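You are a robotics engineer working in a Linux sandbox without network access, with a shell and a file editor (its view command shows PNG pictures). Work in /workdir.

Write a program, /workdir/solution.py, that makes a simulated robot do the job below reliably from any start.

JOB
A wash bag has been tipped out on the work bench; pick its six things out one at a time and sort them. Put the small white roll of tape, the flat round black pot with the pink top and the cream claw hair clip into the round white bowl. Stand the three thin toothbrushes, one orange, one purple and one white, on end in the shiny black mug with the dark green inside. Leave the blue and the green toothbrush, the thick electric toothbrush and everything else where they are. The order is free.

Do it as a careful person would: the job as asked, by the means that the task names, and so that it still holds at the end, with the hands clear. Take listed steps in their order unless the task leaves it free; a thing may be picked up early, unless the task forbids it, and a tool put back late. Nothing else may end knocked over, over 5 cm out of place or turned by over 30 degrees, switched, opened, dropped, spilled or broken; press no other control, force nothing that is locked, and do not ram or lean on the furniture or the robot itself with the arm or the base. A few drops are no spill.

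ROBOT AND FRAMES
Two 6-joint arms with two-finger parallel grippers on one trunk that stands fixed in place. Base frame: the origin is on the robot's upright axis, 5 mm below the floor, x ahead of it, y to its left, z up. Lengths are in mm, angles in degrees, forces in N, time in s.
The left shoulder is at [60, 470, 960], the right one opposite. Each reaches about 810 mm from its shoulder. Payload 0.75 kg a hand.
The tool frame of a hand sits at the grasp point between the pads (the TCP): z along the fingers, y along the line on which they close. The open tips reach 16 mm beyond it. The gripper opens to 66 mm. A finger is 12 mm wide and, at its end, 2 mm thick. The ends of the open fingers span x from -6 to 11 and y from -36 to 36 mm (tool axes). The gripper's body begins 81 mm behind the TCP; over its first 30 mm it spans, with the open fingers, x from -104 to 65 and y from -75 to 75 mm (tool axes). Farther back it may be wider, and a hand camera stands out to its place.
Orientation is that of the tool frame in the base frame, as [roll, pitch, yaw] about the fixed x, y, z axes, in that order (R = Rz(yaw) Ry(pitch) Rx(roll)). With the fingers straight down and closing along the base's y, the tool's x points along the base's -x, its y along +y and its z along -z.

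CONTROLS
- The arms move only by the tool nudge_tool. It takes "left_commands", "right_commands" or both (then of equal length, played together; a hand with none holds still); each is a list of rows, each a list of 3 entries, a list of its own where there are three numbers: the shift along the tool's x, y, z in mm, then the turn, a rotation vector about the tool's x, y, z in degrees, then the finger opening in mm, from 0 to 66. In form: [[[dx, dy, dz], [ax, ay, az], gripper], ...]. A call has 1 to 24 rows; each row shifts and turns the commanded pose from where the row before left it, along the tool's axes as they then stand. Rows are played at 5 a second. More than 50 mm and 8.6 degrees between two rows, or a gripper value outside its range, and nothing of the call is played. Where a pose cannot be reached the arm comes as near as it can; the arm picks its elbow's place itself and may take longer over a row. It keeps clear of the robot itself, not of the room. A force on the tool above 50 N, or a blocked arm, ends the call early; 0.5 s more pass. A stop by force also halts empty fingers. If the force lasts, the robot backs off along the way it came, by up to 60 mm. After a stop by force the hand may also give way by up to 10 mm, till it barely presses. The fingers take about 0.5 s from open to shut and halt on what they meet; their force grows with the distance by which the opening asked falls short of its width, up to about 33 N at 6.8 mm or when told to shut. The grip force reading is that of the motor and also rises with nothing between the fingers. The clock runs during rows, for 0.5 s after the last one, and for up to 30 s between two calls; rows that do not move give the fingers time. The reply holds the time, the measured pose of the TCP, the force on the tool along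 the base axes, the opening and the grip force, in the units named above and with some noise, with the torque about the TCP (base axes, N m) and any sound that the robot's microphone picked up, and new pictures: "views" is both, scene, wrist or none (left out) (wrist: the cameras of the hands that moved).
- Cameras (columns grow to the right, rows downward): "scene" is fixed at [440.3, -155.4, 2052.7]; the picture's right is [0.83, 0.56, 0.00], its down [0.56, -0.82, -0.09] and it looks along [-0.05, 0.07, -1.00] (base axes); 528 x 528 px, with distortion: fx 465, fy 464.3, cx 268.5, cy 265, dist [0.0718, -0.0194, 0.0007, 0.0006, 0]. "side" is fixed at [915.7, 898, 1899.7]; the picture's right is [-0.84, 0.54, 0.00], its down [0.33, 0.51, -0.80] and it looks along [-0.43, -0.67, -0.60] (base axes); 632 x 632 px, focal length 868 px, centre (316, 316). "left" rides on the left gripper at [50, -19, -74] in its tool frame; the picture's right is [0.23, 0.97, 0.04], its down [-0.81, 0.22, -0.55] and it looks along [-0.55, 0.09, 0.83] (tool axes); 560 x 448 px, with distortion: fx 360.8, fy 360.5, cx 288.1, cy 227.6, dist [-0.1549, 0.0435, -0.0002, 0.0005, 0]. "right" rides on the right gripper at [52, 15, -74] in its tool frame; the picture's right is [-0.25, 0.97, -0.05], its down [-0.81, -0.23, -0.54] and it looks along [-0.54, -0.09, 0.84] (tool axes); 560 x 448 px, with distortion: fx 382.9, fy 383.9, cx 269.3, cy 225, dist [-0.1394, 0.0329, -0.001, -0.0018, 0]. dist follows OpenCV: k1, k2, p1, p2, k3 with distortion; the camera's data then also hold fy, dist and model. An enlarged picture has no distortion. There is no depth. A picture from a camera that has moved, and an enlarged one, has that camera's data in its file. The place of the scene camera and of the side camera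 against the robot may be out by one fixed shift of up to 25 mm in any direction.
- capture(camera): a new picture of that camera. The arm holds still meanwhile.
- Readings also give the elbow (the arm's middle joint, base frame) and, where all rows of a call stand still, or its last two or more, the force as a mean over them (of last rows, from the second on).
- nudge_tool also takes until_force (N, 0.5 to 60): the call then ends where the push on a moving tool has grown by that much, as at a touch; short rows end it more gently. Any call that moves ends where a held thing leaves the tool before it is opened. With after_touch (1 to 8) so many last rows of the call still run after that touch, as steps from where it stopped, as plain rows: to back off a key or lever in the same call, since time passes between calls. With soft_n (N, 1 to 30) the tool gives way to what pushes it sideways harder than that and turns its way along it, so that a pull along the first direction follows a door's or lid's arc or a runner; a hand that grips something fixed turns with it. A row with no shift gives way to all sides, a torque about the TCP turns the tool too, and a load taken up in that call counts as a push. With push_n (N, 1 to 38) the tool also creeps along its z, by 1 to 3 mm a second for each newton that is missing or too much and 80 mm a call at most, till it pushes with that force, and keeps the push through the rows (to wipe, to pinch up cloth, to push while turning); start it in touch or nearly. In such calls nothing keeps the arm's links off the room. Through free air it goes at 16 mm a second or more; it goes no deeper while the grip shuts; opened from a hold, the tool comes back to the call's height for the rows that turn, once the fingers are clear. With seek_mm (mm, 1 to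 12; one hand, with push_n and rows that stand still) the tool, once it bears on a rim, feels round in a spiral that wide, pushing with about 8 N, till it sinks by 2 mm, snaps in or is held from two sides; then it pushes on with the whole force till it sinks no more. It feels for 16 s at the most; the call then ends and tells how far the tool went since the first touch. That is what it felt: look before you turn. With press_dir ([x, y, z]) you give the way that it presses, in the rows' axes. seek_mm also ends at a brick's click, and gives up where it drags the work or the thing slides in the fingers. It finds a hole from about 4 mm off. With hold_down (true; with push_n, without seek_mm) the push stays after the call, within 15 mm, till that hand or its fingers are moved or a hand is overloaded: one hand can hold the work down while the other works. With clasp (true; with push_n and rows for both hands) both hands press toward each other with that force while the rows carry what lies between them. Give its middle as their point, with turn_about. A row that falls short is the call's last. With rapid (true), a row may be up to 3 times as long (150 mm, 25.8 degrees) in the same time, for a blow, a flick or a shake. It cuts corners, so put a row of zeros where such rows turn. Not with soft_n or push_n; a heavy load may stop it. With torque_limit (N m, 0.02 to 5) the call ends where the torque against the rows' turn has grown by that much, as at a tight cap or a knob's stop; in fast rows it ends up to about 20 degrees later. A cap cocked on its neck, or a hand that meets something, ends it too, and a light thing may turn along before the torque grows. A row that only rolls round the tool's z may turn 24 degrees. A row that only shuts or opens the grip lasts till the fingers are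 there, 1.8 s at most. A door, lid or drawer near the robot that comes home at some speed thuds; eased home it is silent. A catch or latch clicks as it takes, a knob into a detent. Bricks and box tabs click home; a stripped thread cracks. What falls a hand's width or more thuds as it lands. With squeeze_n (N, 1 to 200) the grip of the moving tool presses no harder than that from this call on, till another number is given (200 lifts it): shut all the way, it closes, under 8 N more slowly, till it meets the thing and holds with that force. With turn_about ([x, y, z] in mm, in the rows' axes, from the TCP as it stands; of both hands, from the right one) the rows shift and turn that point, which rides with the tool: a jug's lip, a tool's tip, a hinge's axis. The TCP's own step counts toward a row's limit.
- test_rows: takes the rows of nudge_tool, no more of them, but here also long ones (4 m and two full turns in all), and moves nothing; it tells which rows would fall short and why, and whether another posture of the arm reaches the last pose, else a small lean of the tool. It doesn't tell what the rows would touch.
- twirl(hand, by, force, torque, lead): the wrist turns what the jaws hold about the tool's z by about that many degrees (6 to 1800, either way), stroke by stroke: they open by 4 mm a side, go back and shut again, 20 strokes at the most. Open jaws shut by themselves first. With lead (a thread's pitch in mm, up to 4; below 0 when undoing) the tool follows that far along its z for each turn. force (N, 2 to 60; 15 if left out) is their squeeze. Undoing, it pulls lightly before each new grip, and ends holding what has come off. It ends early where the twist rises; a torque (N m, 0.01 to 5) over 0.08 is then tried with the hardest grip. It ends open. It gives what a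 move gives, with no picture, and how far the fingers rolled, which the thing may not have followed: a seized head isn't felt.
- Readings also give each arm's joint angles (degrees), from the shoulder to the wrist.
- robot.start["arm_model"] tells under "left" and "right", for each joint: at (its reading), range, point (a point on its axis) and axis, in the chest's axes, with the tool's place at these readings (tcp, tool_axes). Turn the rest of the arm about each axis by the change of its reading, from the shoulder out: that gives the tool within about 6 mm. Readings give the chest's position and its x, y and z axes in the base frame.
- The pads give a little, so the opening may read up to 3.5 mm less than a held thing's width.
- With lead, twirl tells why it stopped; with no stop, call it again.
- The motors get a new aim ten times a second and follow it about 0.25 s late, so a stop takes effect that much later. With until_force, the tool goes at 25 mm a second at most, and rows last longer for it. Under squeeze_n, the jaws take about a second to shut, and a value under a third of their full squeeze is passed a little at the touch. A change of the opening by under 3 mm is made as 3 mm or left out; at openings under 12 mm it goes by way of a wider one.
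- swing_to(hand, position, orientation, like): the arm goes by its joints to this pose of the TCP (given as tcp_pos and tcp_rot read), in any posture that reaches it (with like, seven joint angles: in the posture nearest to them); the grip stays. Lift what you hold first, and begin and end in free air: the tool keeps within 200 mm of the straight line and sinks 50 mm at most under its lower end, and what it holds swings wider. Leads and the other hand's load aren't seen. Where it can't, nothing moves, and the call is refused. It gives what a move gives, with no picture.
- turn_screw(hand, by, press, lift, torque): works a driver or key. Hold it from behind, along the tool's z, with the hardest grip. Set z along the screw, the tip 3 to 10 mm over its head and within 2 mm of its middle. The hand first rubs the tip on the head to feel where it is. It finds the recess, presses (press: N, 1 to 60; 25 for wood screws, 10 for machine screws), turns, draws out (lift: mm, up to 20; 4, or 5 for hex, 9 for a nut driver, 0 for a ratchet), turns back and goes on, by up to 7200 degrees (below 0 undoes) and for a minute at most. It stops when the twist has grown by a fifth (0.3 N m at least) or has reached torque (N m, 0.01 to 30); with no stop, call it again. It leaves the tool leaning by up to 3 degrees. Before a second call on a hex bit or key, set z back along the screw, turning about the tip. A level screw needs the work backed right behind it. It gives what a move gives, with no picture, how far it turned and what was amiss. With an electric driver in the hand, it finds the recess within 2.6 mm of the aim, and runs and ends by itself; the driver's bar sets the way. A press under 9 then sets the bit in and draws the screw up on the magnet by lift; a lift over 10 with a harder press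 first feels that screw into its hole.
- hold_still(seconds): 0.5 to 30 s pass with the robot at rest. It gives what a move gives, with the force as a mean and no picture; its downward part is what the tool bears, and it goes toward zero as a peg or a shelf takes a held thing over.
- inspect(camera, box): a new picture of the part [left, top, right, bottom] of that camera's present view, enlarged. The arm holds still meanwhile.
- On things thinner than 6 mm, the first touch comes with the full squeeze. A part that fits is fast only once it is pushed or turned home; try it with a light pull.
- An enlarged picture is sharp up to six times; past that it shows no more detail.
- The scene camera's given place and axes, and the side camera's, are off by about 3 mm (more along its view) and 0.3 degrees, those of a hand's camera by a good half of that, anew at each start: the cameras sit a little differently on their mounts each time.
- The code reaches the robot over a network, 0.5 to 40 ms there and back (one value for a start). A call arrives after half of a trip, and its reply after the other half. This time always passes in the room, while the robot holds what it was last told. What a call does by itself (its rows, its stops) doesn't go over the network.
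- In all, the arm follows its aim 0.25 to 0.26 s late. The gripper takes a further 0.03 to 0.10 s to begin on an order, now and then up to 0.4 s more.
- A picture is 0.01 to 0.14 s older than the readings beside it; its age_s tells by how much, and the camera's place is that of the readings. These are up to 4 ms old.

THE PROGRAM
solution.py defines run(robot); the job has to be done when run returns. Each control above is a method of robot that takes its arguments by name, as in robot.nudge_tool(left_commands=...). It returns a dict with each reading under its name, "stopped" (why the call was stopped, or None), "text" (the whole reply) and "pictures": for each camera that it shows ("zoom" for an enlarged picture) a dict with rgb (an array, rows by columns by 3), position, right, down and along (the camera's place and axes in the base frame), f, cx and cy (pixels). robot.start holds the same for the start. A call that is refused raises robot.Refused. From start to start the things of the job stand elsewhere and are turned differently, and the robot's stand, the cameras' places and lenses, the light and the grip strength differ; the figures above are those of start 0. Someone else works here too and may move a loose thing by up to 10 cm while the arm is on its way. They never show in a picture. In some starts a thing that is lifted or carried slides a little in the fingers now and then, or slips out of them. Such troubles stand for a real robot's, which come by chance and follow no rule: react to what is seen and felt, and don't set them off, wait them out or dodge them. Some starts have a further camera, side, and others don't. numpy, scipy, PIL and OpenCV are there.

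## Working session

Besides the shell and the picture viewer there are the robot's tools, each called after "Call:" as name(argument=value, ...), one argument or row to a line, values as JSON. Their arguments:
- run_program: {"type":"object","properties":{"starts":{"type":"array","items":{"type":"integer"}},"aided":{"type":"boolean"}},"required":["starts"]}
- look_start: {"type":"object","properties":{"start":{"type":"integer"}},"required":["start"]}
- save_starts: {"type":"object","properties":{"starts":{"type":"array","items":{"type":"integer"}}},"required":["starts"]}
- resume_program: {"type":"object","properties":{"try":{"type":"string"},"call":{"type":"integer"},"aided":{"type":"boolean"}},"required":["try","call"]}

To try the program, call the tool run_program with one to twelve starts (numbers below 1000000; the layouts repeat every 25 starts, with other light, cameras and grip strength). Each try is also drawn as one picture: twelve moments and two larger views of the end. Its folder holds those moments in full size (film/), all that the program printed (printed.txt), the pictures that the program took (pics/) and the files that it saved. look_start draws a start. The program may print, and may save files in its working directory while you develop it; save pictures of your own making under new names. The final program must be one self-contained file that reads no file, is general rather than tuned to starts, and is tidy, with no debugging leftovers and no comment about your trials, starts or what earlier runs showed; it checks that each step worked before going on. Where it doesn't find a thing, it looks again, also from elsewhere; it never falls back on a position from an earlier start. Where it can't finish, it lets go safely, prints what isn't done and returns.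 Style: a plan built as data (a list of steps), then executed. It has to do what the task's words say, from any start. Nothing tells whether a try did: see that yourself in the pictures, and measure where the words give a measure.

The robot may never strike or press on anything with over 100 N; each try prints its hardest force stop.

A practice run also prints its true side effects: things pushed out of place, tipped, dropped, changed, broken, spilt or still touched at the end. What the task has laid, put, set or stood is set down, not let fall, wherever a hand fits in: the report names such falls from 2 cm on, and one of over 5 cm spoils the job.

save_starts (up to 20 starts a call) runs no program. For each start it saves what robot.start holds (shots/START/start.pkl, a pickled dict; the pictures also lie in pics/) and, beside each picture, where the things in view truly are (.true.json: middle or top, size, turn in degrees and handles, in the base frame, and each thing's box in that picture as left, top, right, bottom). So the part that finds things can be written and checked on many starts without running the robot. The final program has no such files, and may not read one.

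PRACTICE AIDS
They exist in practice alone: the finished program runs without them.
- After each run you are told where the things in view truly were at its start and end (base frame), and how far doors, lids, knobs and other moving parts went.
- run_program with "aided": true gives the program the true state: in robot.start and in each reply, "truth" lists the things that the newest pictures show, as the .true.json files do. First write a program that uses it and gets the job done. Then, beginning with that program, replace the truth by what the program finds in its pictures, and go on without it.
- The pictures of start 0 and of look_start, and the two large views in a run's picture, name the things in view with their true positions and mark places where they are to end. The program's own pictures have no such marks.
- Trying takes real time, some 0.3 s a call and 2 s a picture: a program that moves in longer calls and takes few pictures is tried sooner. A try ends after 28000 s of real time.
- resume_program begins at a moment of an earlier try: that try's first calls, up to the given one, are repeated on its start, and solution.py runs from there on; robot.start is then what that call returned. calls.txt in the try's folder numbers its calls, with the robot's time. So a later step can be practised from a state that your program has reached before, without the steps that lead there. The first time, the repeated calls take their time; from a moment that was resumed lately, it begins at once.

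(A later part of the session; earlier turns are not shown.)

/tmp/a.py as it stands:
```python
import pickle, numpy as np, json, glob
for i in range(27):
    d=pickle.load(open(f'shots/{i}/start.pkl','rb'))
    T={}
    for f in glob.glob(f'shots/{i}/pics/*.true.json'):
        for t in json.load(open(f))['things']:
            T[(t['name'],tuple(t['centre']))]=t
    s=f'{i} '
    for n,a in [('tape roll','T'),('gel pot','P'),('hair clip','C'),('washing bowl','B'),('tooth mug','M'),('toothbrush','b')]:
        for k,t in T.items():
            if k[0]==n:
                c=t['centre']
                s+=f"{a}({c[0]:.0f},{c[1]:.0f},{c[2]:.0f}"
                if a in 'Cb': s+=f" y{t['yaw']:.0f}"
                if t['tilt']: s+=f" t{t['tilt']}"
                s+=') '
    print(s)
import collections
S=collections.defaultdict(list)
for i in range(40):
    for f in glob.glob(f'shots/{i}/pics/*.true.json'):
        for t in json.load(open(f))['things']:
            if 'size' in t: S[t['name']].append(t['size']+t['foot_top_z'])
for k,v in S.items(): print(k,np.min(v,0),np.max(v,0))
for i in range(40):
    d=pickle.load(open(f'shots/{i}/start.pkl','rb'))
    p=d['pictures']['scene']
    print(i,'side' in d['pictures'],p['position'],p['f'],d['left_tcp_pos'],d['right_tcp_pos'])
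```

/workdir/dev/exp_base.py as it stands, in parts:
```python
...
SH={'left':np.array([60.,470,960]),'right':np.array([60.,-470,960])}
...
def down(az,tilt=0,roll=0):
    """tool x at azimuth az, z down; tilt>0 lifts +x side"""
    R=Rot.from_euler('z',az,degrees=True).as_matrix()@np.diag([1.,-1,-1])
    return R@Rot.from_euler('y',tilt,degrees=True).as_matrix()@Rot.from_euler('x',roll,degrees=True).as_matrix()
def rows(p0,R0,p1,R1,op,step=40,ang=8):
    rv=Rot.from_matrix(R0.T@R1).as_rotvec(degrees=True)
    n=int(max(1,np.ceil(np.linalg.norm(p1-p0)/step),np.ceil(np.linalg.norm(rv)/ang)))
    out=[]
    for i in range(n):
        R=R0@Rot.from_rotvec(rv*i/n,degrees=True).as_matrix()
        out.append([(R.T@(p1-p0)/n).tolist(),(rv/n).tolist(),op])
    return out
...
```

```bash
cd /workdir/runs/003_start0; ls . pics film; cut -c1-420 printed.txt | head -40; head -5 calls.txt | cut -c1-300
```

```text
.:
calls.txt
film
film.png
log.pkl
pics
printed.txt
solution.py

film:
00_0s.png
01_4s.png
02_10s.png
03_16s.png
04_21s.png
05_30s.png
06_30s.png
07_36s.png
08_41s.png
09_50s.png
10_60s.png
11_64s.png

pics:
000_left.json
000_left.png
000_right.json
000_right.png
000_scene.json
000_scene.png
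000_side.json
000_side.png
002_right.json
002_right.png
004_scene.json
004_scene.png
005_zoom.json
005_zoom.png
006_zoom.json
006_zoom.png
007_zoom.json
007_zoom.png
008_zoom.json
008_zoom.png
009_zoom.json
009_zoom.png
011_right.json
011_right.png
013_right.json
013_right.png
015_right.json
015_right.png
018_right.json
018_right.png
020_right.json
020_right.png
022_right.json
022_right.png
024_right.json
024_right.png
027_right.json
027_right.png
029_right.json
029_right.png
032_right.json
032_right.png
034_right.json
034_right.png
037_right.json
037_right.png
039_right.json
039_right.png
042_right.json
042_right.png
044_right.json
044_right.png
046_left.json
046_left.png
049_left.json
049_left.png
051_left.json
051_left.png
053_left.json
053_left.png
055_left.json
055_left.png
058_left.json
058_left.png
060_left.json
060_left.png
062_left.json
062_left.png
064_left.json
064_left.png
067_left.json
067_left.png
069_left.json
069_left.png
<class 'list'> [{'name': 'tape roll', 'centre': [516.0, -63.0, 925.0], 'size': [46.0, 46.0, 18.0], 'yaw': 78.0, 'tilt': 13, 'foot_top_z': [910.0, 939.0]}]
right cmd [ 250. -560. 1200.] err [-1.9  0.9 -4.5] [1.  0.5 0.1] F [-9.0, 5.0, -12.1] q [-26, -22, 0, 85, 1, 118, -26] None t 2.4 3.1
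left cmd [ 250.  560. 1200.] err [ 3.6  0.5 -3.1] [-0.7  1.2  0. ] F [1.2, -1.2, -7.9] q [-25, -21, 0, 84, 0, 118, -25] None t 3.6 1.6
dict_keys(['stopped', 'text', 'taken', 'truth', 'pictures'])
taken
{'position': array([ 440.3, -155.4, 2052.7]), 'right': array([0.828 , 0.5607, 0.    ]), 'down': array([ 0.5587, -0.825 , -0.085 ]), 'along': array([-0.0477,  0.0704, -0.9964]), 'f': 727.4, 'cx': 210.8, 'cy': 239.7, 'age_s': 0.029, 'rgb': (528, 528, 3)} 0.5288774967193604
{'position': array([ 440.3, -155.4, 2052.7]), 'right': array([0.828 , 0.5607, 0.    ]), 'down': array([ 0.5587, -0.825 , -0.085 ]), 'along': array([-0.0477,  0.0704, -0.9964]), 'f': 1767.8, 'cx': 163.7, 'cy': 186.2, 'age_s': 0.049, 'rgb': (528, 528, 3)} 0.42894506454467773
{'position': array([ 440.3, -155.4, 2052.7]), 'right': array([0.828 , 0.5607, 0.    ]), 'down': array([ 0.5587, -0.825 , -0.085 ]), 'along': array([-0.0477,  0.0704, -0.9964]), 'f': 1797.1, 'cx': 383.0, 'cy': -144.5, 'age_s': 0.035, 'rgb': (528, 528, 3)} 0.3702530860900879
{'position': array([ 440.3, -155.4, 2052.7]), 'right': array([0.828 , 0.5607, 0.    ]), 'down': array([ 0.5587, -0.825 , -0.085 ]), 'along': array([-0.0477,  0.0704, -0.9964]), 'f': 1846.1, 'cx': -61.2, 'cy': 511.1, 'age_s': 0.022, 'rgb': (528, 528, 3)} 0.4014415740966797
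{'position': array([ 440.3, -155.4, 2052.7]), 'right': array([0.828 , 0.5607, 0.    ]), 'down': array([ 0.5587, -0.825 , -0.085 ]), 'along': array([-0.0477,  0.0704, -0.9964]), 'f': 3030.8, 'cx': 23.2, 'cy': 85.0, 'age_s': 0.042, 'rgb': (528, 528, 3)} 0.4505488872528076
right cmd [ 380. -250. 1111.] err [-6.4 -4.  -0.9] [ 0.1  0.4 -0.1] F [-14.2, -9.7, -9.2] q [34, 5, 0, 74, 0, 101, 14] None t 6.0 2.7
right cmd [ 380. -150. 1111.] err [-2.5 -5.   0.4] [ 0.3  0.1 -0.3] F [-15.9, -17.0, -15.0] q [45, 21, 0, 52, 0, 108, 5] None t 7.2 1.4
right cmd [ 420. -150. 1041.] err [-2.1 -0.3  6.9] [ 0.6 -0.2  0.1] F [3.7, 4.5, 7.7] q [42, 25, 0, 57, 0, 97, 2] None t 8.3 1.4
right cmd [ 420. -150. 1041.] err [-1.  -0.8  4. ] [ 0.3 -0.3  0.5] F [-9.7, -8.1, -4.3] q [42, 25, 0, 58, 0, 97, 41] None t 10.1 1.8
right cmd [ 420. -150. 1041.] err [-0.3 -0.1  1.3] [ 0.1 -0.1  0.3] F [-3.4, -3.5, 0.7] q [42, 26, 0, 57, 0, 97, 91] None t 12.0 2.1
right cmd [ 420. -150. 1041.] err [-0.4  0.2  1.1] [0.1 0.  0.5] F [-5.9, -4.7, -2.0] q [42, 26, 0, 57, 0, 97, 131] None t 13.7 2.1
right cmd [ 420. -150. 1041.] err [  2.    1.2 -12.5] [-1.2  1.1 -0. ] F [18.5, 13.3, 5.2] q [35, 18, 0, 75, 16, 78, 123] None t 14.9 1.3
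right cmd [ 420. -150. 1041.] err [-1.  -0.8  0.9] [ 0.5  0.2 -0.1] F [-21.6, -23.4, -13.7] q [47, 40, 0, 35, -15, 119, 131] None t 16.4 1.8
right cmd [ 420. -150.  981.] err [ -0.2   1.6 -14.3] [-1.6  1.4 -0. ] F [19.3, 18.1, 3.2] q [42, 28, 0, 69, 0, 86, 132] None t 17.5 1.4
right cmd [ 500.  -80. 1041.] err [-3.5 -2.4  0. ] [-0.3  0.2 -0.1] F [-19.9, -17.0, -7.4] q [42, 30, 0, 53, -1, 72, 2] None t 21.5 4.6
right cmd [ 500.  -80. 1041.] err [  2.2   2.6 -19.9] [-1.6  1.3  0.6] F [26.4, 22.4, 9.6] q [39, 35, 0, 49, 9, 75, 157] None t 26.2 5.7
right cmd [ 400. -300. 1111.] err [  7.5   3.3 -11.3] [ 0.1  1.  -0.3] F [23.2, 10.4, 8.6] q [22, 20, 0, 57, 10, 122, 26] None t 29.9 4.7
right cmd [ 400. -300. 1111.] err [ 3.   1.9 -8.3] [-0.5  1.1 -0.7] F [18.8, 13.2, 10.5] q [35, 14, 0, 66, -17, 112, -60] None t 32.9 3.6
right cmd [ 380. -250. 1111.] err [ 4.7  1.  -7.9] [-1.   1.3  0.1] F [19.5, 12.2, 11.7] q [34, 9, 0, 71, 0, 102, 14] None t 35.6 3.4
right cmd [ 250. -560. 1200.] err [ 1.6 -0.3 -9.4] [1.3 1.1 0.2] F [1.1, 0.2, -10.8] q [-26, -21, 0, 86, 1, 117, -26] None t 38.0 2.8
left cmd [ 380.  250. 1111.] err [-1.1  3.6 -3. ] [ 0.5  0.5 -0. ] F [-11.9, 7.4, -7.5] q [34, 6, 0, 73, 0, 102, 14] None t 40.3 2.9
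left cmd [ 380.  150. 1111.] err [-0.2  1.3 -1.9] [ 0.5 -0.   0.3] F [-14.1, 16.2, -12.5] q [45, 22, 0, 50, 0, 108, 5] None t 41.4 1.5
left cmd [ 420.  100. 1041.] err [ 0.2  2.9 -1.6] [ 0.9  0.4 -0.1] F [-18.1, 19.9, -8.4] q [46, 37, 0, 39, 0, 105, 5] None t 42.7 1.6
left cmd [ 420.  100. 1041.] err [ 0.5  0.2 -1.1] [ 0.5  0.1 -0.4] F [-19.3, 20.6, -11.7] q [46, 37, 0, 38, 0, 105, 45] None t 44.4 2.4
left cmd [ 420.  100. 1041.] err [ 1.2  0.3 -4.5] [ 0.8  0.1 -0.3] F [5.8, -5.2, 4.5] q [46, 37, 0, 39, 0, 105, 95] None t 46.4 2.8
left cmd [ 420.  100. 1041.] err [ 1.  -0.1 -3.8] [0.6 0.  0.4] F [-14.4, 13.7, -9.1] q [46, 37, 0, 39, 0, 105, -44] None t 50.5 5.4
left cmd [ 420.  100. 1041.] err [ 1.   1.3 -3. ] [-10.9   0.1   0.2] F [-6.3, 7.6, -2.2] q [48, 50, 0, 14, -7, 122, -45] None t 51.4 1.3
left cmd [ 420.  100. 1041.] err [  1.7  -1.3 -18. ] [-8.9  1.2 -0.1] F [17.7, -13.2, 3.2] q [37, 20, 0, 75, 25, 70, -58] None t 53.0 2.2
left cmd [ 480.    0. 1041.] err [-1.2  4.2 15.2] [-10.7   0.1  -0.2] F [-18.7, 20.4, -9.6] q [47, 36, 0, 43, 4, 68, 8] None t 55.0 2.4
left cmd [ 480.    0. 1041.] err [ 1.3 -0.1 -7.6] [-8.8  1.3 -0.3] F [24.2, -23.3, 8.4] q [44, 40, 0, 41, 14, 70, 163] None t 59.7 5.9
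left cmd [ 380.  250. 1111.] err [  1.4   8.7 -40.9] [-10.4   1.2   0.3] F [13.6, -8.0, 6.2] q [28, 2, 0, 86, 10, 88, 8] None t 63.9 5.0
1 2.4 s nudge_tool
2 2.4 s capture
3 3.6 s nudge_tool
4 3.6 s capture
5 3.6 s inspect
```

```bash
cd /workdir; cat > dev/mont.py <<'E'
import sys,cv2,numpy as np,os
def mont(files,out,cols=3,w=560,h=None,label=True):
    ims=[]
    for f in files:
        i=cv2.imread(f) if isinstance(f,str) else f
        hh=h or w
        s=min(w/i.shape[1],hh/i.shape[0])
        j=cv2.resize(i,None,fx=s,fy=s,interpolation=cv2.INTER_AREA if s<1 else cv2.INTER_CUBIC)
        c=np.zeros((hh,w,3),np.uint8); j=j[:hh,:w]; c[:j.shape[0],:j.shape[1]]=j
        if isinstance(f,str) and label: cv2.putText(c,os.path.basename(f)[:-4],(4,18),0,0.55,(0,255,255),1)
        ims.append(c)
    while len(ims)%cols: ims.append(np.zeros_like(ims[0]))
    cv2.imwrite(out,np.vstack([np.hstack(ims[r:r+cols]) for r in range(0,len(ims),cols)]))
if __name__=='__main__':
    mont(sys.argv[5:],sys.argv[1],int(sys.argv[2]),int(sys.argv[3]),int(sys.argv[4]))
E
cd runs/003_start0/pics; python3 /workdir/dev/mont.py /workdir/pics/a.png 3 560 528 005_zoom.png 006_zoom.png 007_zoom.png 009_zoom.png 013_right.png 015_right.png 022_right.png 029_right.png 044_right.png
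```

```text
(no output)
```

View /workdir/pics/a.png

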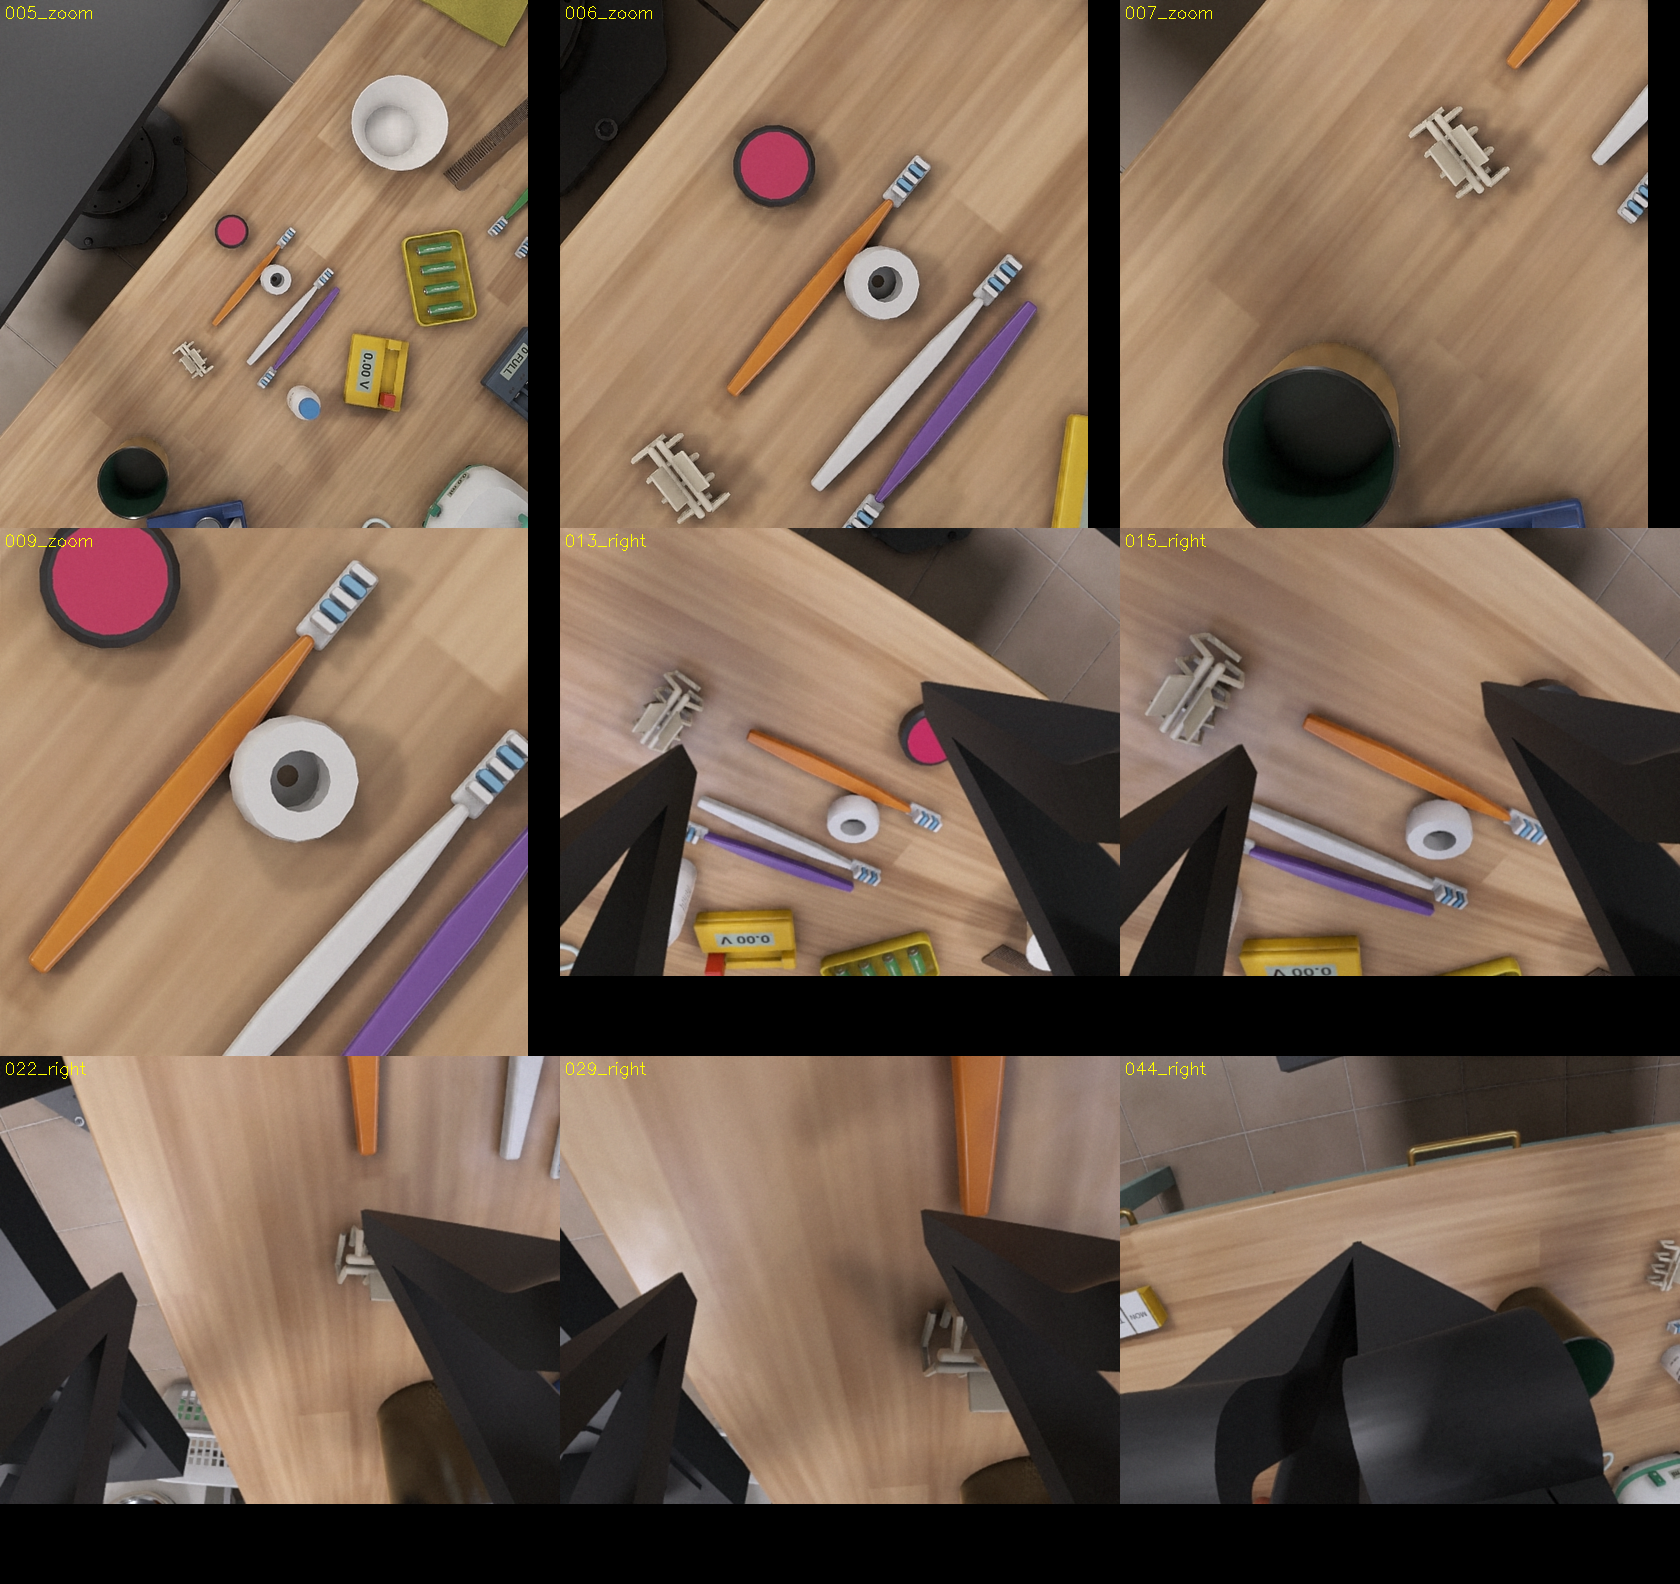

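```bash
cd /workdir; cat > dev/t1.py <<'E'
import pickle,numpy as np,cv2,sys
sys.path.insert(0,'dev')
from mont import mont
log=pickle.load(open('runs/003_start0/log.pkl','rb'))
def proj(c,P):
    d=P-c['position']; z=d@c['along']; x=d@c['right']/z; y=d@c['down']/z
    r2=x*x+y*y
    if 'dist' in c:
        k1,k2,p1,p2,k3=c['dist']; k=1+k1*r2+k2*r2*r2
        x,y=x*k+2*p1*x*y+p2*(r2+2*x*x),y*k+p1*(r2+2*y*y)+2*p2*x*y
    u=np.stack([c['cx']+c['f']*x,c['cy']+c.get('fy',c['f'])*y],-1)-0.5
    u[(z<1)|(r2>2)]=-100
    return u
X,Y=np.meshgrid(np.arange(300,750.),np.arange(-450,100.),indexing='ij')
P=np.stack([X,Y,X*0+911],-1)
def ortho(c):
    u=proj(c,P).astype(np.float32)
    return cv2.remap(c['rgb'][...,::-1],u[...,0],u[...,1],cv2.INTER_LINEAR)
def hp(i):
    g=np.log(i.astype(np.float32).mean(2)+5)
    h=cv2.GaussianBlur(g,(0,0),1.0)-cv2.GaussianBlur(g,(0,0),5)
    return cv2.cvtColor(np.clip(128+h*2500,0,255).astype(np.uint8),cv2.COLOR_GRAY2BGR)
Z=[r['pictures']['zoom'] for k,h,r in log if k=='zoom']
H=[r['pictures']['right'] for k,h,r in log if k=='cap' and h=='right']
ims=[ortho(c) for c in (Z[0],Z[1],H[1],H[2],H[3],H[6])]
mont([hp(i) for i in ims],'pics/a.png',3,550,450)
E
python3 dev/t1.py
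```

```text
(no output)
```

View /workdir/pics/a.png

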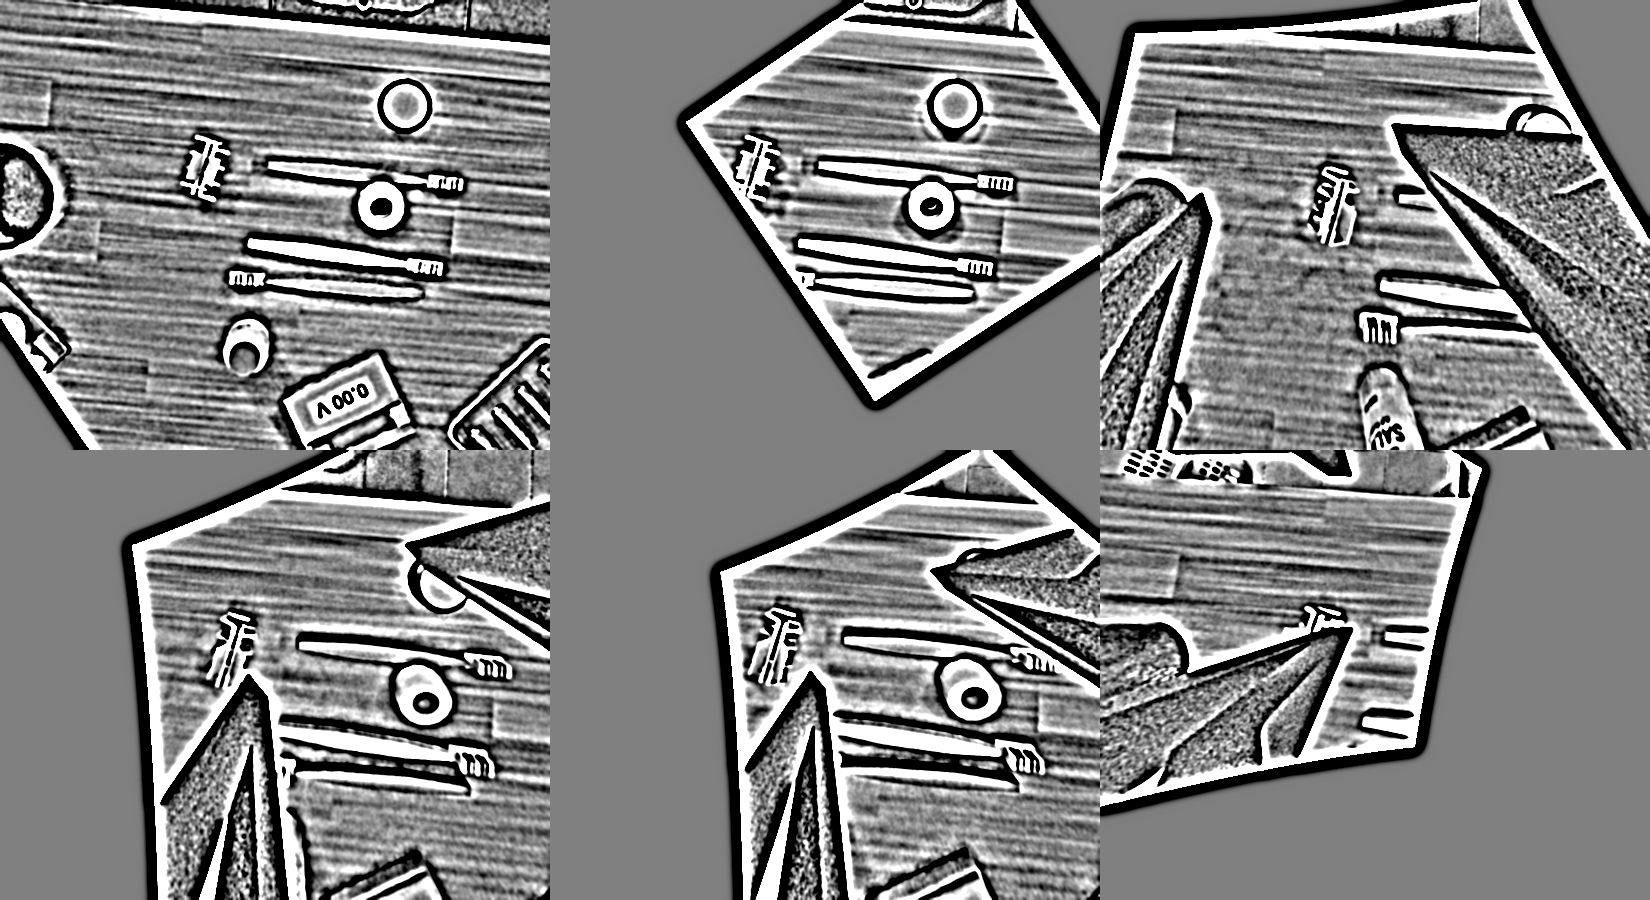

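```bash
cd /workdir; cat > dev/reg0.py <<'E'
import pickle,numpy as np,cv2,sys,time
from scipy.spatial.transform import Rotation as Rot
sys.path.insert(0,'dev')
from mont import mont
class Cam:
    def __init__(s,c):
        s.c=c; s.p=np.array(c['position'],float)
        U,_,V=np.linalg.svd(np.array([c['right'],c['down'],c['along']]).T); s.R=U@V
        s.rgb=c['rgb']
    def proj(s,P):
        c=s.c
        d=(P-s.p)@s.R; z=d[...,2]; x=d[...,0]/z; y=d[...,1]/z
        r2=x*x+y*y
        if 'dist' in c:
            k1,k2,p1,p2,k3=c['dist']; k=1+k1*r2+k2*r2*r2
            x,y=x*k+2*p1*x*y+p2*(r2+2*x*x),y*k+p1*(r2+2*y*y)+2*p2*x*y
        u=np.stack([c['cx']+c['f']*x,c['cy']+c.get('fy',c['f'])*y],-1)-0.5
        u[(z<1)|(r2>2)]=-100
        return u
    def moved(s,t,w):
        o=Cam(s.c); o.p=s.p+t; o.R=Rot.from_rotvec(w).as_matrix()@s.R; return o
    def ortho(s,P):
        u=s.proj(P).astype(np.float32)
        return cv2.remap(s.rgb,u[...,0],u[...,1],cv2.INTER_LINEAR)
G=lambda a,s: cv2.GaussianBlur(a,(0,0),s)
def wood(o,res):
    L=np.log(G(o.astype(np.float32),0.8)+4)
    a=L[...,0]-L[...,1]; b=L[...,1]-L[...,2]; v=L.mean(2)
    m=(a>0.1)&(a<0.5)&(b>0.02)&(b<0.8)&(v>3.9)
    gx=cv2.Sobel(v,cv2.CV_32F,1,0)/8; gy=cv2.Sobel(v,cv2.CV_32F,0,1)/8
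    m&=np.hypot(gx,gy)<0.05
    return cv2.erode(m.astype(np.uint8),np.ones((5,5) if res<1.5 else (3,3))).astype(np.float32)
def band(o,m,s1,s2):
    v=np.log(o.astype(np.float32).mean(2)+4)
    h=G(v*m,s1)/(G(m,s1)+1e-4)-G(v*m,s2)/(G(m,s2)+1e-4)
    h*=m
    return h/np.sqrt(G(h*h,3*s2)/(G(m,3*s2)+1e-3)+0.004**2)
def grid(x0,x1,y0,y1,z,res):
    X,Y=np.meshgrid(np.arange(x0,x1,res,dtype=float),np.arange(y0,y1,res,dtype=float),indexing='ij')
    return np.stack([X,Y,X*0+z],-1)
def mosaic(Z,P):
    o=np.zeros(P.shape,np.uint8)
    for c in Z:
        i=c.ortho(P); m=cv2.erode((i.max(2)>0).astype(np.uint8),np.ones((3,3)))>0
        o[m]=i[m]
    return o
def refine(cam,P,A,mA,res,s1,s2,n):
    for it in range(n):
        o=cam.ortho(P); m=wood(o,res); B=band(o,m,s1,s2)
        w=cv2.erode(m*mA,np.ones((3,3)))>0
        if w.sum()<100: return cam,0,None
        S=(A+B)/2
        gx=cv2.Sobel(S,cv2.CV_32F,0,1)[w]/8/res; gy=cv2.Sobel(S,cv2.CV_32F,1,0)[w]/8/res
        d=P[w]-cam.p
        g=np.c_[gx,gy,-(gx*d[:,0]+gy*d[:,1])/d[:,2]]
        J=np.c_[g,np.cross(d,g)]
        r=(B-A)[w]
        W=1/(1+r*r)
        H=J.T@(J*W[:,None]); dx=np.linalg.solve(H+np.diag([1e-2]*3+[100]*3),J.T@(r*W))*1.6
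        cam=cam.moved(dx[:3],dx[3:])
    return cam,np.corrcoef(A[w],B[w])[0,1],w.sum()*res*res
def coarse(cam,P,A,mA,res,R=50):
    o=cam.ortho(P); m=wood(o,res); B=band(o,m,0.8,3)
    k=int(R/res)
    pad=lambda a: cv2.copyMakeBorder(a,k,k,k,k,cv2.BORDER_CONSTANT)
    c=cv2.matchTemplate(pad(A),B,cv2.TM_CCORR)/np.sqrt(cv2.matchTemplate(pad(mA),m,cv2.TM_CCORR)+50)
    i,j=np.unravel_index(c.argmax(),c.shape)
    return c.max(),cam.moved(np.array([(i-k)*res,(j-k)*res,0]),np.zeros(3))
def register(cam,Z,zb):
    c=cam.p+cam.R[:,2]*(zb-cam.p[2])/cam.R[2,2]*0.6
    P2=grid(c[0]-220,c[0]+220,c[1]-260,c[1]+260,zb,2); o=mosaic(Z,P2); m2=wood(o,2); A2=band(o,m2,0.8,3)
    P1=grid(c[0]-200,c[0]+200,c[1]-220,c[1]+220,zb,1); o=mosaic(Z,P1); m1=wood(o,1); A1=band(o,m1,1.0,4)
    C=[]
    for rz in (-6,-4,-2,0,2,4,6):
        for dz in (-24,-12,0,12,24):
            C.append(coarse(cam.moved(np.array([0,0,dz]),np.radians([0,0,rz])),P2,A2,m2,2))
    C.sort(key=lambda t:-t[0])
    best=max((refine(c[1],P2,A2,m2,2,0.8,3,20) for c in C[:4]),key=lambda t:t[1])
    best=refine(coarse(best[0],P2,A2,m2,2)[1],P2,A2,m2,2,0.8,3,10)
    return refine(best[0],P1,A1,m1,1,1.0,4,12)
def pose(r,h):
    return np.array(r[h+'_tcp_pos'],float), Rot.from_euler('xyz',r[h+'_tcp_rot'],degrees=True).as_matrix()
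if __name__=='__main__':
  np.set_printoptions(suppress=True,precision=1,linewidth=200)
  for run in sys.argv[1:]:
    log=pickle.load(open(run+'/log.pkl','rb'))
    Z=[Cam(r['pictures']['zoom']) for k,h,r in log if k=='zoom']
    th=log[0][2]['truth']
    zb=[t for t in th if t['name']=='toothbrush'][0]['foot_top_z'][0]
    out=[]
    for k,h,r in log:
        if k=='go': last=r
        if k=='cap' and h!='scene':
            cam=Cam(r['pictures'][h]); t=time.time()
            c,s,n=register(cam,Z,zb)
            p,R=pose(last,h); E=c.R@cam.R.T
            pt=c.p+E@(p-cam.p); w=Rot.from_matrix(E).as_rotvec(degrees=True)
            print(h[0],np.round(last[h+'_joint angles']).astype(int),'ncc %.2f'%s,n,'dp',pt-p,'w base',w,'w tool',R.T@w)
            out.append((h,last,s,n,pt-p,w))
    pickle.dump(out,open(run+'/reg.pkl','wb'))
E
time python3 dev/reg0.py runs/003_start0
```

```text
r [-26 -22   0  85   1 118 -26] ncc 0.85 25052 dp [-8.8 -7.9 10.7] w base [ 2.1  4.2 -0.6] w tool [-2.1  4.1  0.7]
r [ 34   5   0  74   0 101  14] ncc 0.82 76143 dp [-12.6 -19.3   2.6] w base [-0.9  4.  -0.9] w tool [-0.5  4.   1. ]
r [ 45  21   0  52   0 108   5] ncc 0.83 65344 dp [-10.3 -21.    2.4] w base [-1.8  3.7 -0.8] w tool [-1.   4.   0.8]
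r [42 25  0 57  0 97  2] ncc 0.84 48929 dp [-10.6 -19.9   1.9] w base [-1.5  3.8 -0.9] w tool [-1.3  3.8  0.9]
r [42 25  0 58  0 97 41] ncc 0.80 52515 dp [-10.9 -18.7   1.9] w base [-1.4  4.  -0.9] w tool [1.4 4.  0.9]
r [42 26  0 57  0 97 91] ncc 0.84 54171 dp [-10.6 -17.2   1.4] w base [-1.2  4.1 -0.9] w tool [3.9 1.7 0.9]
r [ 42  26   0  57   0  97 131] ncc 0.87 44891 dp [-10.2 -16.6   1.3] w base [-1.   3.9 -0.8] w tool [ 3.9 -1.   0.8]
r [ 35  18   0  75  16  78 123] ncc 0.86 40391 dp [-10.6 -14.2   1. ] w base [-0.5  4.2 -0. ] w tool [ 3.9 -0.5  1.4]
r [ 47  40   0  35 -15 119 131] ncc 0.88 48262 dp [ -9.7 -16.9   1.9] w base [-1.   3.8 -1.6] w tool [ 4.1 -1.   0.2]
r [ 42  28   0  69   0  86 132] ncc 0.83 31788 dp [ -9.9 -16.    1.3] w base [-1.1  4.  -1.3] w tool [ 4.  -1.   1.2]
r [42 30  0 53 -1 72  2] ncc 0.83 46892 dp [ -8.1 -19.1  -4.7] w base [-1.2  4.  -1. ] w tool [-1.1  3.8  1.6]
r [ 39  35   0  49   9  75 157] ncc 0.75 30347 dp [ -7.6 -14.9  -2.5] w base [-0.6  4.2 -0.2] w tool [ 3.  -2.6  1.5]
r [ 22  20   0  57  10 122  26] ncc 0.83 70836 dp [-11.4 -17.1   6.7] w base [-0.4  4.1 -0.1] w tool [0.4 4.1 0.3]
r [ 35  14   0  66 -17 112 -60] ncc 0.88 63411 dp [-10.8 -18.6   2.9] w base [-0.5  3.4 -1.9] w tool [-3.9  0.5  0.6]
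r [ 34   9   0  71   0 102  14] ncc 0.82 75169 dp [-12.2 -18.2   2. ] w base [-0.9  4.  -0.8] w tool [-0.5  4.1  0.8]
r [-26 -21   0  86   1 117 -26] ncc 0.86 27855 dp [-11.   -2.5   6.2] w base [ 2.   3.4 -0.5] w tool [-2.   3.3  0.6]
l [ 34   6   0  73   0 102  14] ncc 0.83 52998 dp [-17.4  -5.6   3. ] w base [-1.8 -0.1  0.5] w tool [ 1.7 -0.7 -0.5]
l [ 45  22   0  50   0 108   5] ncc 0.85 62599 dp [-16.9  -6.    2.6] w base [-1.9  0.2  0.4] w tool [ 1.6 -1.1 -0.4]
l [ 46  37   0  39   0 105   5] ncc 0.86 53796 dp [-16.6  -6.5   1.8] w base [-1.9  0.2  0.4] w tool [ 1.6 -1.1 -0.4]
l [ 46  37   0  38   0 105  45] ncc 0.89 56116 dp [-17.2  -9.1   2.1] w base [-2.   0.1  0.3] w tool [ 2.   0.1 -0.3]
l [ 46  37   0  39   0 105  95] ncc 0.81 49635 dp [-15.6 -11.5   2.1] w base [-1.9 -0.1  0.2] w tool [ 1.2  1.4 -0.2]
l [ 46  37   0  39   0 105 -44] ncc 0.88 42729 dp [-14.2  -4.6   2.1] w base [-1.7  0.2  0.5] w tool [ 0.2 -1.7 -0.5]
l [ 48  50   0  14  -7 122 -45] ncc 0.90 43434 dp [-12.6  -5.8   2.3] w base [-1.7  0.1  0.1] w tool [ 0.2 -1.7 -0.1]
l [ 37  20   0  75  25  70 -58] ncc 0.86 44046 dp [-11.9  -3.8   2.7] w base [-1.4  0.1  1.1] w tool [-0.5 -1.4 -1. ]
l [47 36  0 43  4 68  8] ncc 0.77 59964 dp [-15.6  -6.3   3.5] w base [-1.8  0.3  0.5] w tool [ 1.2 -1.  -1.1]
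l [ 44  40   0  41  14  70 163] ncc 0.83 46087 dp [-10.2  -9.7   6.9] w base [-1.8 -0.1  0.9] w tool [-0.3  1.7 -1. ]
l [28  2  0 86 10 88  8] ncc 0.77 49577 dp [-16.7  -7.1   2.8] w base [-2.  -0.4  0.9] w tool [ 1.7 -1.2 -0.8]
real	0m36.582s
user	0m35.461s
sys	0m1.492s
```

```bash
cd /workdir; cat > dev/kin0.py <<'E'
UP,FORE,HAND,BEND=305.85,300.0,199.7,np.radians(11.23)
def Rz(a): c,s=np.cos(a),np.sin(a); return np.array([[c,-s,0],[s,c,0],[0,0,1.]])
def Ry(a): c,s=np.cos(a),np.sin(a); return np.array([[c,0,s],[0,1.,0],[-s,0,c]])
def fk(h,q):
    R1=Rz(q[0]); e=SH[h]+R1@Ry(q[1]+BEND)[:,2]*UP
    R3=R1@Ry(q[1]+q[2]); w=e+R3[:,2]*FORE
    R=R3@Rz(q[3])@Ry(q[4])@Rz(q[5])
    return w+R[:,2]*HAND,R
def ik(h,p,R,near):
    w=p-R[:,2]*HAND-SH[h]; d=min(np.linalg.norm(w),605.8)
    q0=np.arctan2(w[1],w[0]); 
    q1=np.arctan2(np.hypot(w[0],w[1]),w[2])-np.arccos((UP**2+d*d-FORE**2)/(2*UP*d))-BEND
    q2=np.arccos((d*d-UP**2-FORE**2)/(2*UP*FORE))+BEND
    M=(Rz(q0)@Ry(q1+q2)).T@R
    S=[np.array([q0,q1,q2,np.arctan2(s*M[1,2],s*M[0,2]),s*np.arccos(np.clip(M[2,2],-1,1)),np.arctan2(s*M[2,1],-s*M[2,0])]) for s in (1,-1)]
    return min(S,key=lambda q:np.abs(q-near).sum())
def joints(r,h):
    q=np.radians(np.delete(r[h+'_joint angles'],2))
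    return q*[-1,1,1,-1,1,-1] if h=='left' else q
E
cat dev/exp_base.py dev/kin0.py > /tmp/a.py; cat >> /tmp/a.py <<'E'
np.set_printoptions(suppress=True,precision=2,linewidth=200)
log=pickle.load(open('runs/003_start0/log.pkl','rb'))
prev={h:joints(log[0][2],h) for h in SH}
for k,a,r in log[:-12]:
    if k=='go':
        h,p,R=a; q=joints(r,h); pm,Rm=pose(r,h)
        qm=ik(h,pm,Rm,q); qc=ik(h,p,R,q)
        print(h[0],fk(h,q)[0]-pm,'move',np.degrees(q-prev[h]).round(0),'err',np.degrees(qm-qc)); prev[h]=q
E
python3 /tmp/a.py
```

```text
r [ 0.04  0.09 -0.26] move [-75. -27.  30.   1.  -3. -75.] err [-0.65 -0.23  1.16  0.76 -0.04 -0.4 ]
l [-0.28 -0.28  0.02] move [25. -1. -7. -0.  9. 25.] err [-0.18  1.16 -0.26 -0.14  0.48 -0.25]
r [-0.17 -0.15  0.14] move [ 60.  27. -11.  -1. -16.  40.] err [-0.09 -1.44  2.06  0.27 -0.38  0.06]
r [-0.15  0.44 -0.03] move [ 10.  15. -22.   0.   6. -10.] err [-0.36 -1.57  2.4   0.3  -0.95  0.04]
r [ 0.1  -0.47  0.36] move [ -3.   4.   5.   0. -10.  -3.] err [ 0.02 -0.68 -0.23  0.29  0.4  -0.04]
r [ 0.15  0.13 -0.49] move [ 0.  0.  0. -0. -1. 40.] err [-0.   -0.58  0.17  0.03 -0.01 -0.5 ]
r [0.26 0.15 0.41] move [ 0.  0. -0.  0.  0. 50.] err [ 0.02 -0.12 -0.05 -0.    0.07 -0.28]
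r [ 0.15 -0.34  0.09] move [ 0.  0.  0.  0.  0. 40.] err [ 0.02 -0.07 -0.1   0.08  0.1  -0.47]
r [-0.41  0.39 -0.19] move [ -6.  -8.  17.  16. -19.  -8.] err [ 0.12  1.66 -0.31 -0.37  0.23  0.2 ]
r [-0.15  0.07 -0.65] move [ 12.  22. -39. -31.  41.   8.] err [-0.16 -0.72  1.02  0.58 -0.51  0.21]
r [-0.07  0.24  0.44] move [ -5. -12.  33.  15. -33.   1.] err [ 0.26  2.13 -0.69 -0.26  0.67  0.31]
r [ 0.08 -0.33  0.73] move [   0.    3.  -15.   -1.  -14. -130.] err [ 0.11 -0.8   1.24 -0.19 -0.03  0.26]
r [-0.13  0.25 -0.04] move [ -3.   5.  -4.  10.   3. 155.] err [ 0.13  2.38 -0.82 -0.23  0.5  -0.42]
r [-0.48 -0.    0.35] move [ -16.  -14.    8.    1.   47. -131.] err [-0.22  2.02 -0.63  0.52 -0.52  0.16]
r [ 0.2  -0.33  0.24] move [ 12.  -7.  10. -27. -10. -86.] err [-0.2   1.46 -0.34  0.34  0.25  0.54]
r [-0.28  0.3   0.19] move [ -1.  -5.   4.  17. -10.  74.] err [-0.22  1.85 -0.92 -0.09  0.74 -0.35]
r [-0.07  0.06  0.09] move [-60. -30.  15.   1.  15. -40.] err [-0.53  0.39  1.71  0.77 -0.55 -0.38]
l [-0.18  0.21  0.52] move [-59.  27. -11.   0. -17. -39.] err [ 0.27 -0.26  0.93  0.15 -0.01  0.3 ]
l [-0.26 -0.09  0.25] move [-11.  16. -23.   0.   7.   9.] err [-0.07 -0.15  0.62  0.39 -0.14 -0.24]
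l [-0.46 -0.09 -0.54] move [ -1.  15. -11.  -0.  -3.  -0.] err [ 0.12  0.35 -0.3   0.32  0.89  0.31]
l [0.43 0.1  0.17] move [ -0.   0.  -1.   0.  -0. -40.] err [-0.05  0.55 -0.75  0.29  0.63  0.42]
l [0.11 0.57 0.03] move [  0.   0.   1.   0.  -0. -50.] err [-0.09  0.68 -0.32  0.56  0.3   0.34]
```

```bash
cd /workdir; cat dev/exp_base.py dev/kin0.py > solution.py; cat >> solution.py <<'E'
np.set_printoptions(suppress=True,precision=1,linewidth=200)
def run(robot):
    x=X(robot); h='right'
    th=robot.start['truth']
    zb=[t for t in th if t['name']=='toothbrush'][0]['foot_top_z'][0]
    out=open('out.txt','w')
    def go(p,R,tag='',extra=0,step=40,**kw):
        p=np.array(p,float)
        rs=rows(*x.cmd[h],p,R,66,step)+[[[0,0,0],[0,0,0],66]]*extra
        q0=joints(x.last,h); pm,Rm=pose(x.last,h); q0=ik(h,pm,Rm,q0)
        r=x.last=robot.nudge_tool(right_commands=rs,**kw); x.cmd[h]=(p,R)
        q=joints(r,h); pm,Rm=pose(r,h); qm=ik(h,pm,Rm,q); qc=ik(h,p,R,q)
        print(tag,r['clock'],p-[0,0,zb],'e',pm-p,'mv',np.degrees(qm-q0),'qe',np.array2string(np.degrees(qm-qc),precision=2),r[h+'_force'],r['stopped'],file=out)
    p,R=x.cmd[h]
    go(p,R,'still'); go(p,R,'still',10)
    R=down(220)
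    go([420,-150,zb+150],R,'move')
    for e in (0,0,5,15): go([420,-150,zb+150],R,'still',e)
    go([420,-150,zb+90],R,'down')
    for e in (0,0,5,15): go([420,-150,zb+90],R,'still',e)
    for i in range(1,7): go([420,-150,zb+90+3*i],R,'up3')
    go([420,-150,zb+160],R,'up')
    for e in (0,0,5,15): go([420,-150,zb+160],R,'still',e)
    for i in range(1,7): go([420,-150,zb+160-3*i],R,'dn3')
    go([380,-190,zb+142],R,'in')
    for e in (0,0,5,15): go([380,-190,zb+142],R,'still',e)
    go([380,-190,zb+80],R,'slowdown',step=6)
    for e in (0,15): go([380,-190,zb+80],R,'still',e)
    print(x.last['text'])
    out.close()
E
```

```text
(no output)
```

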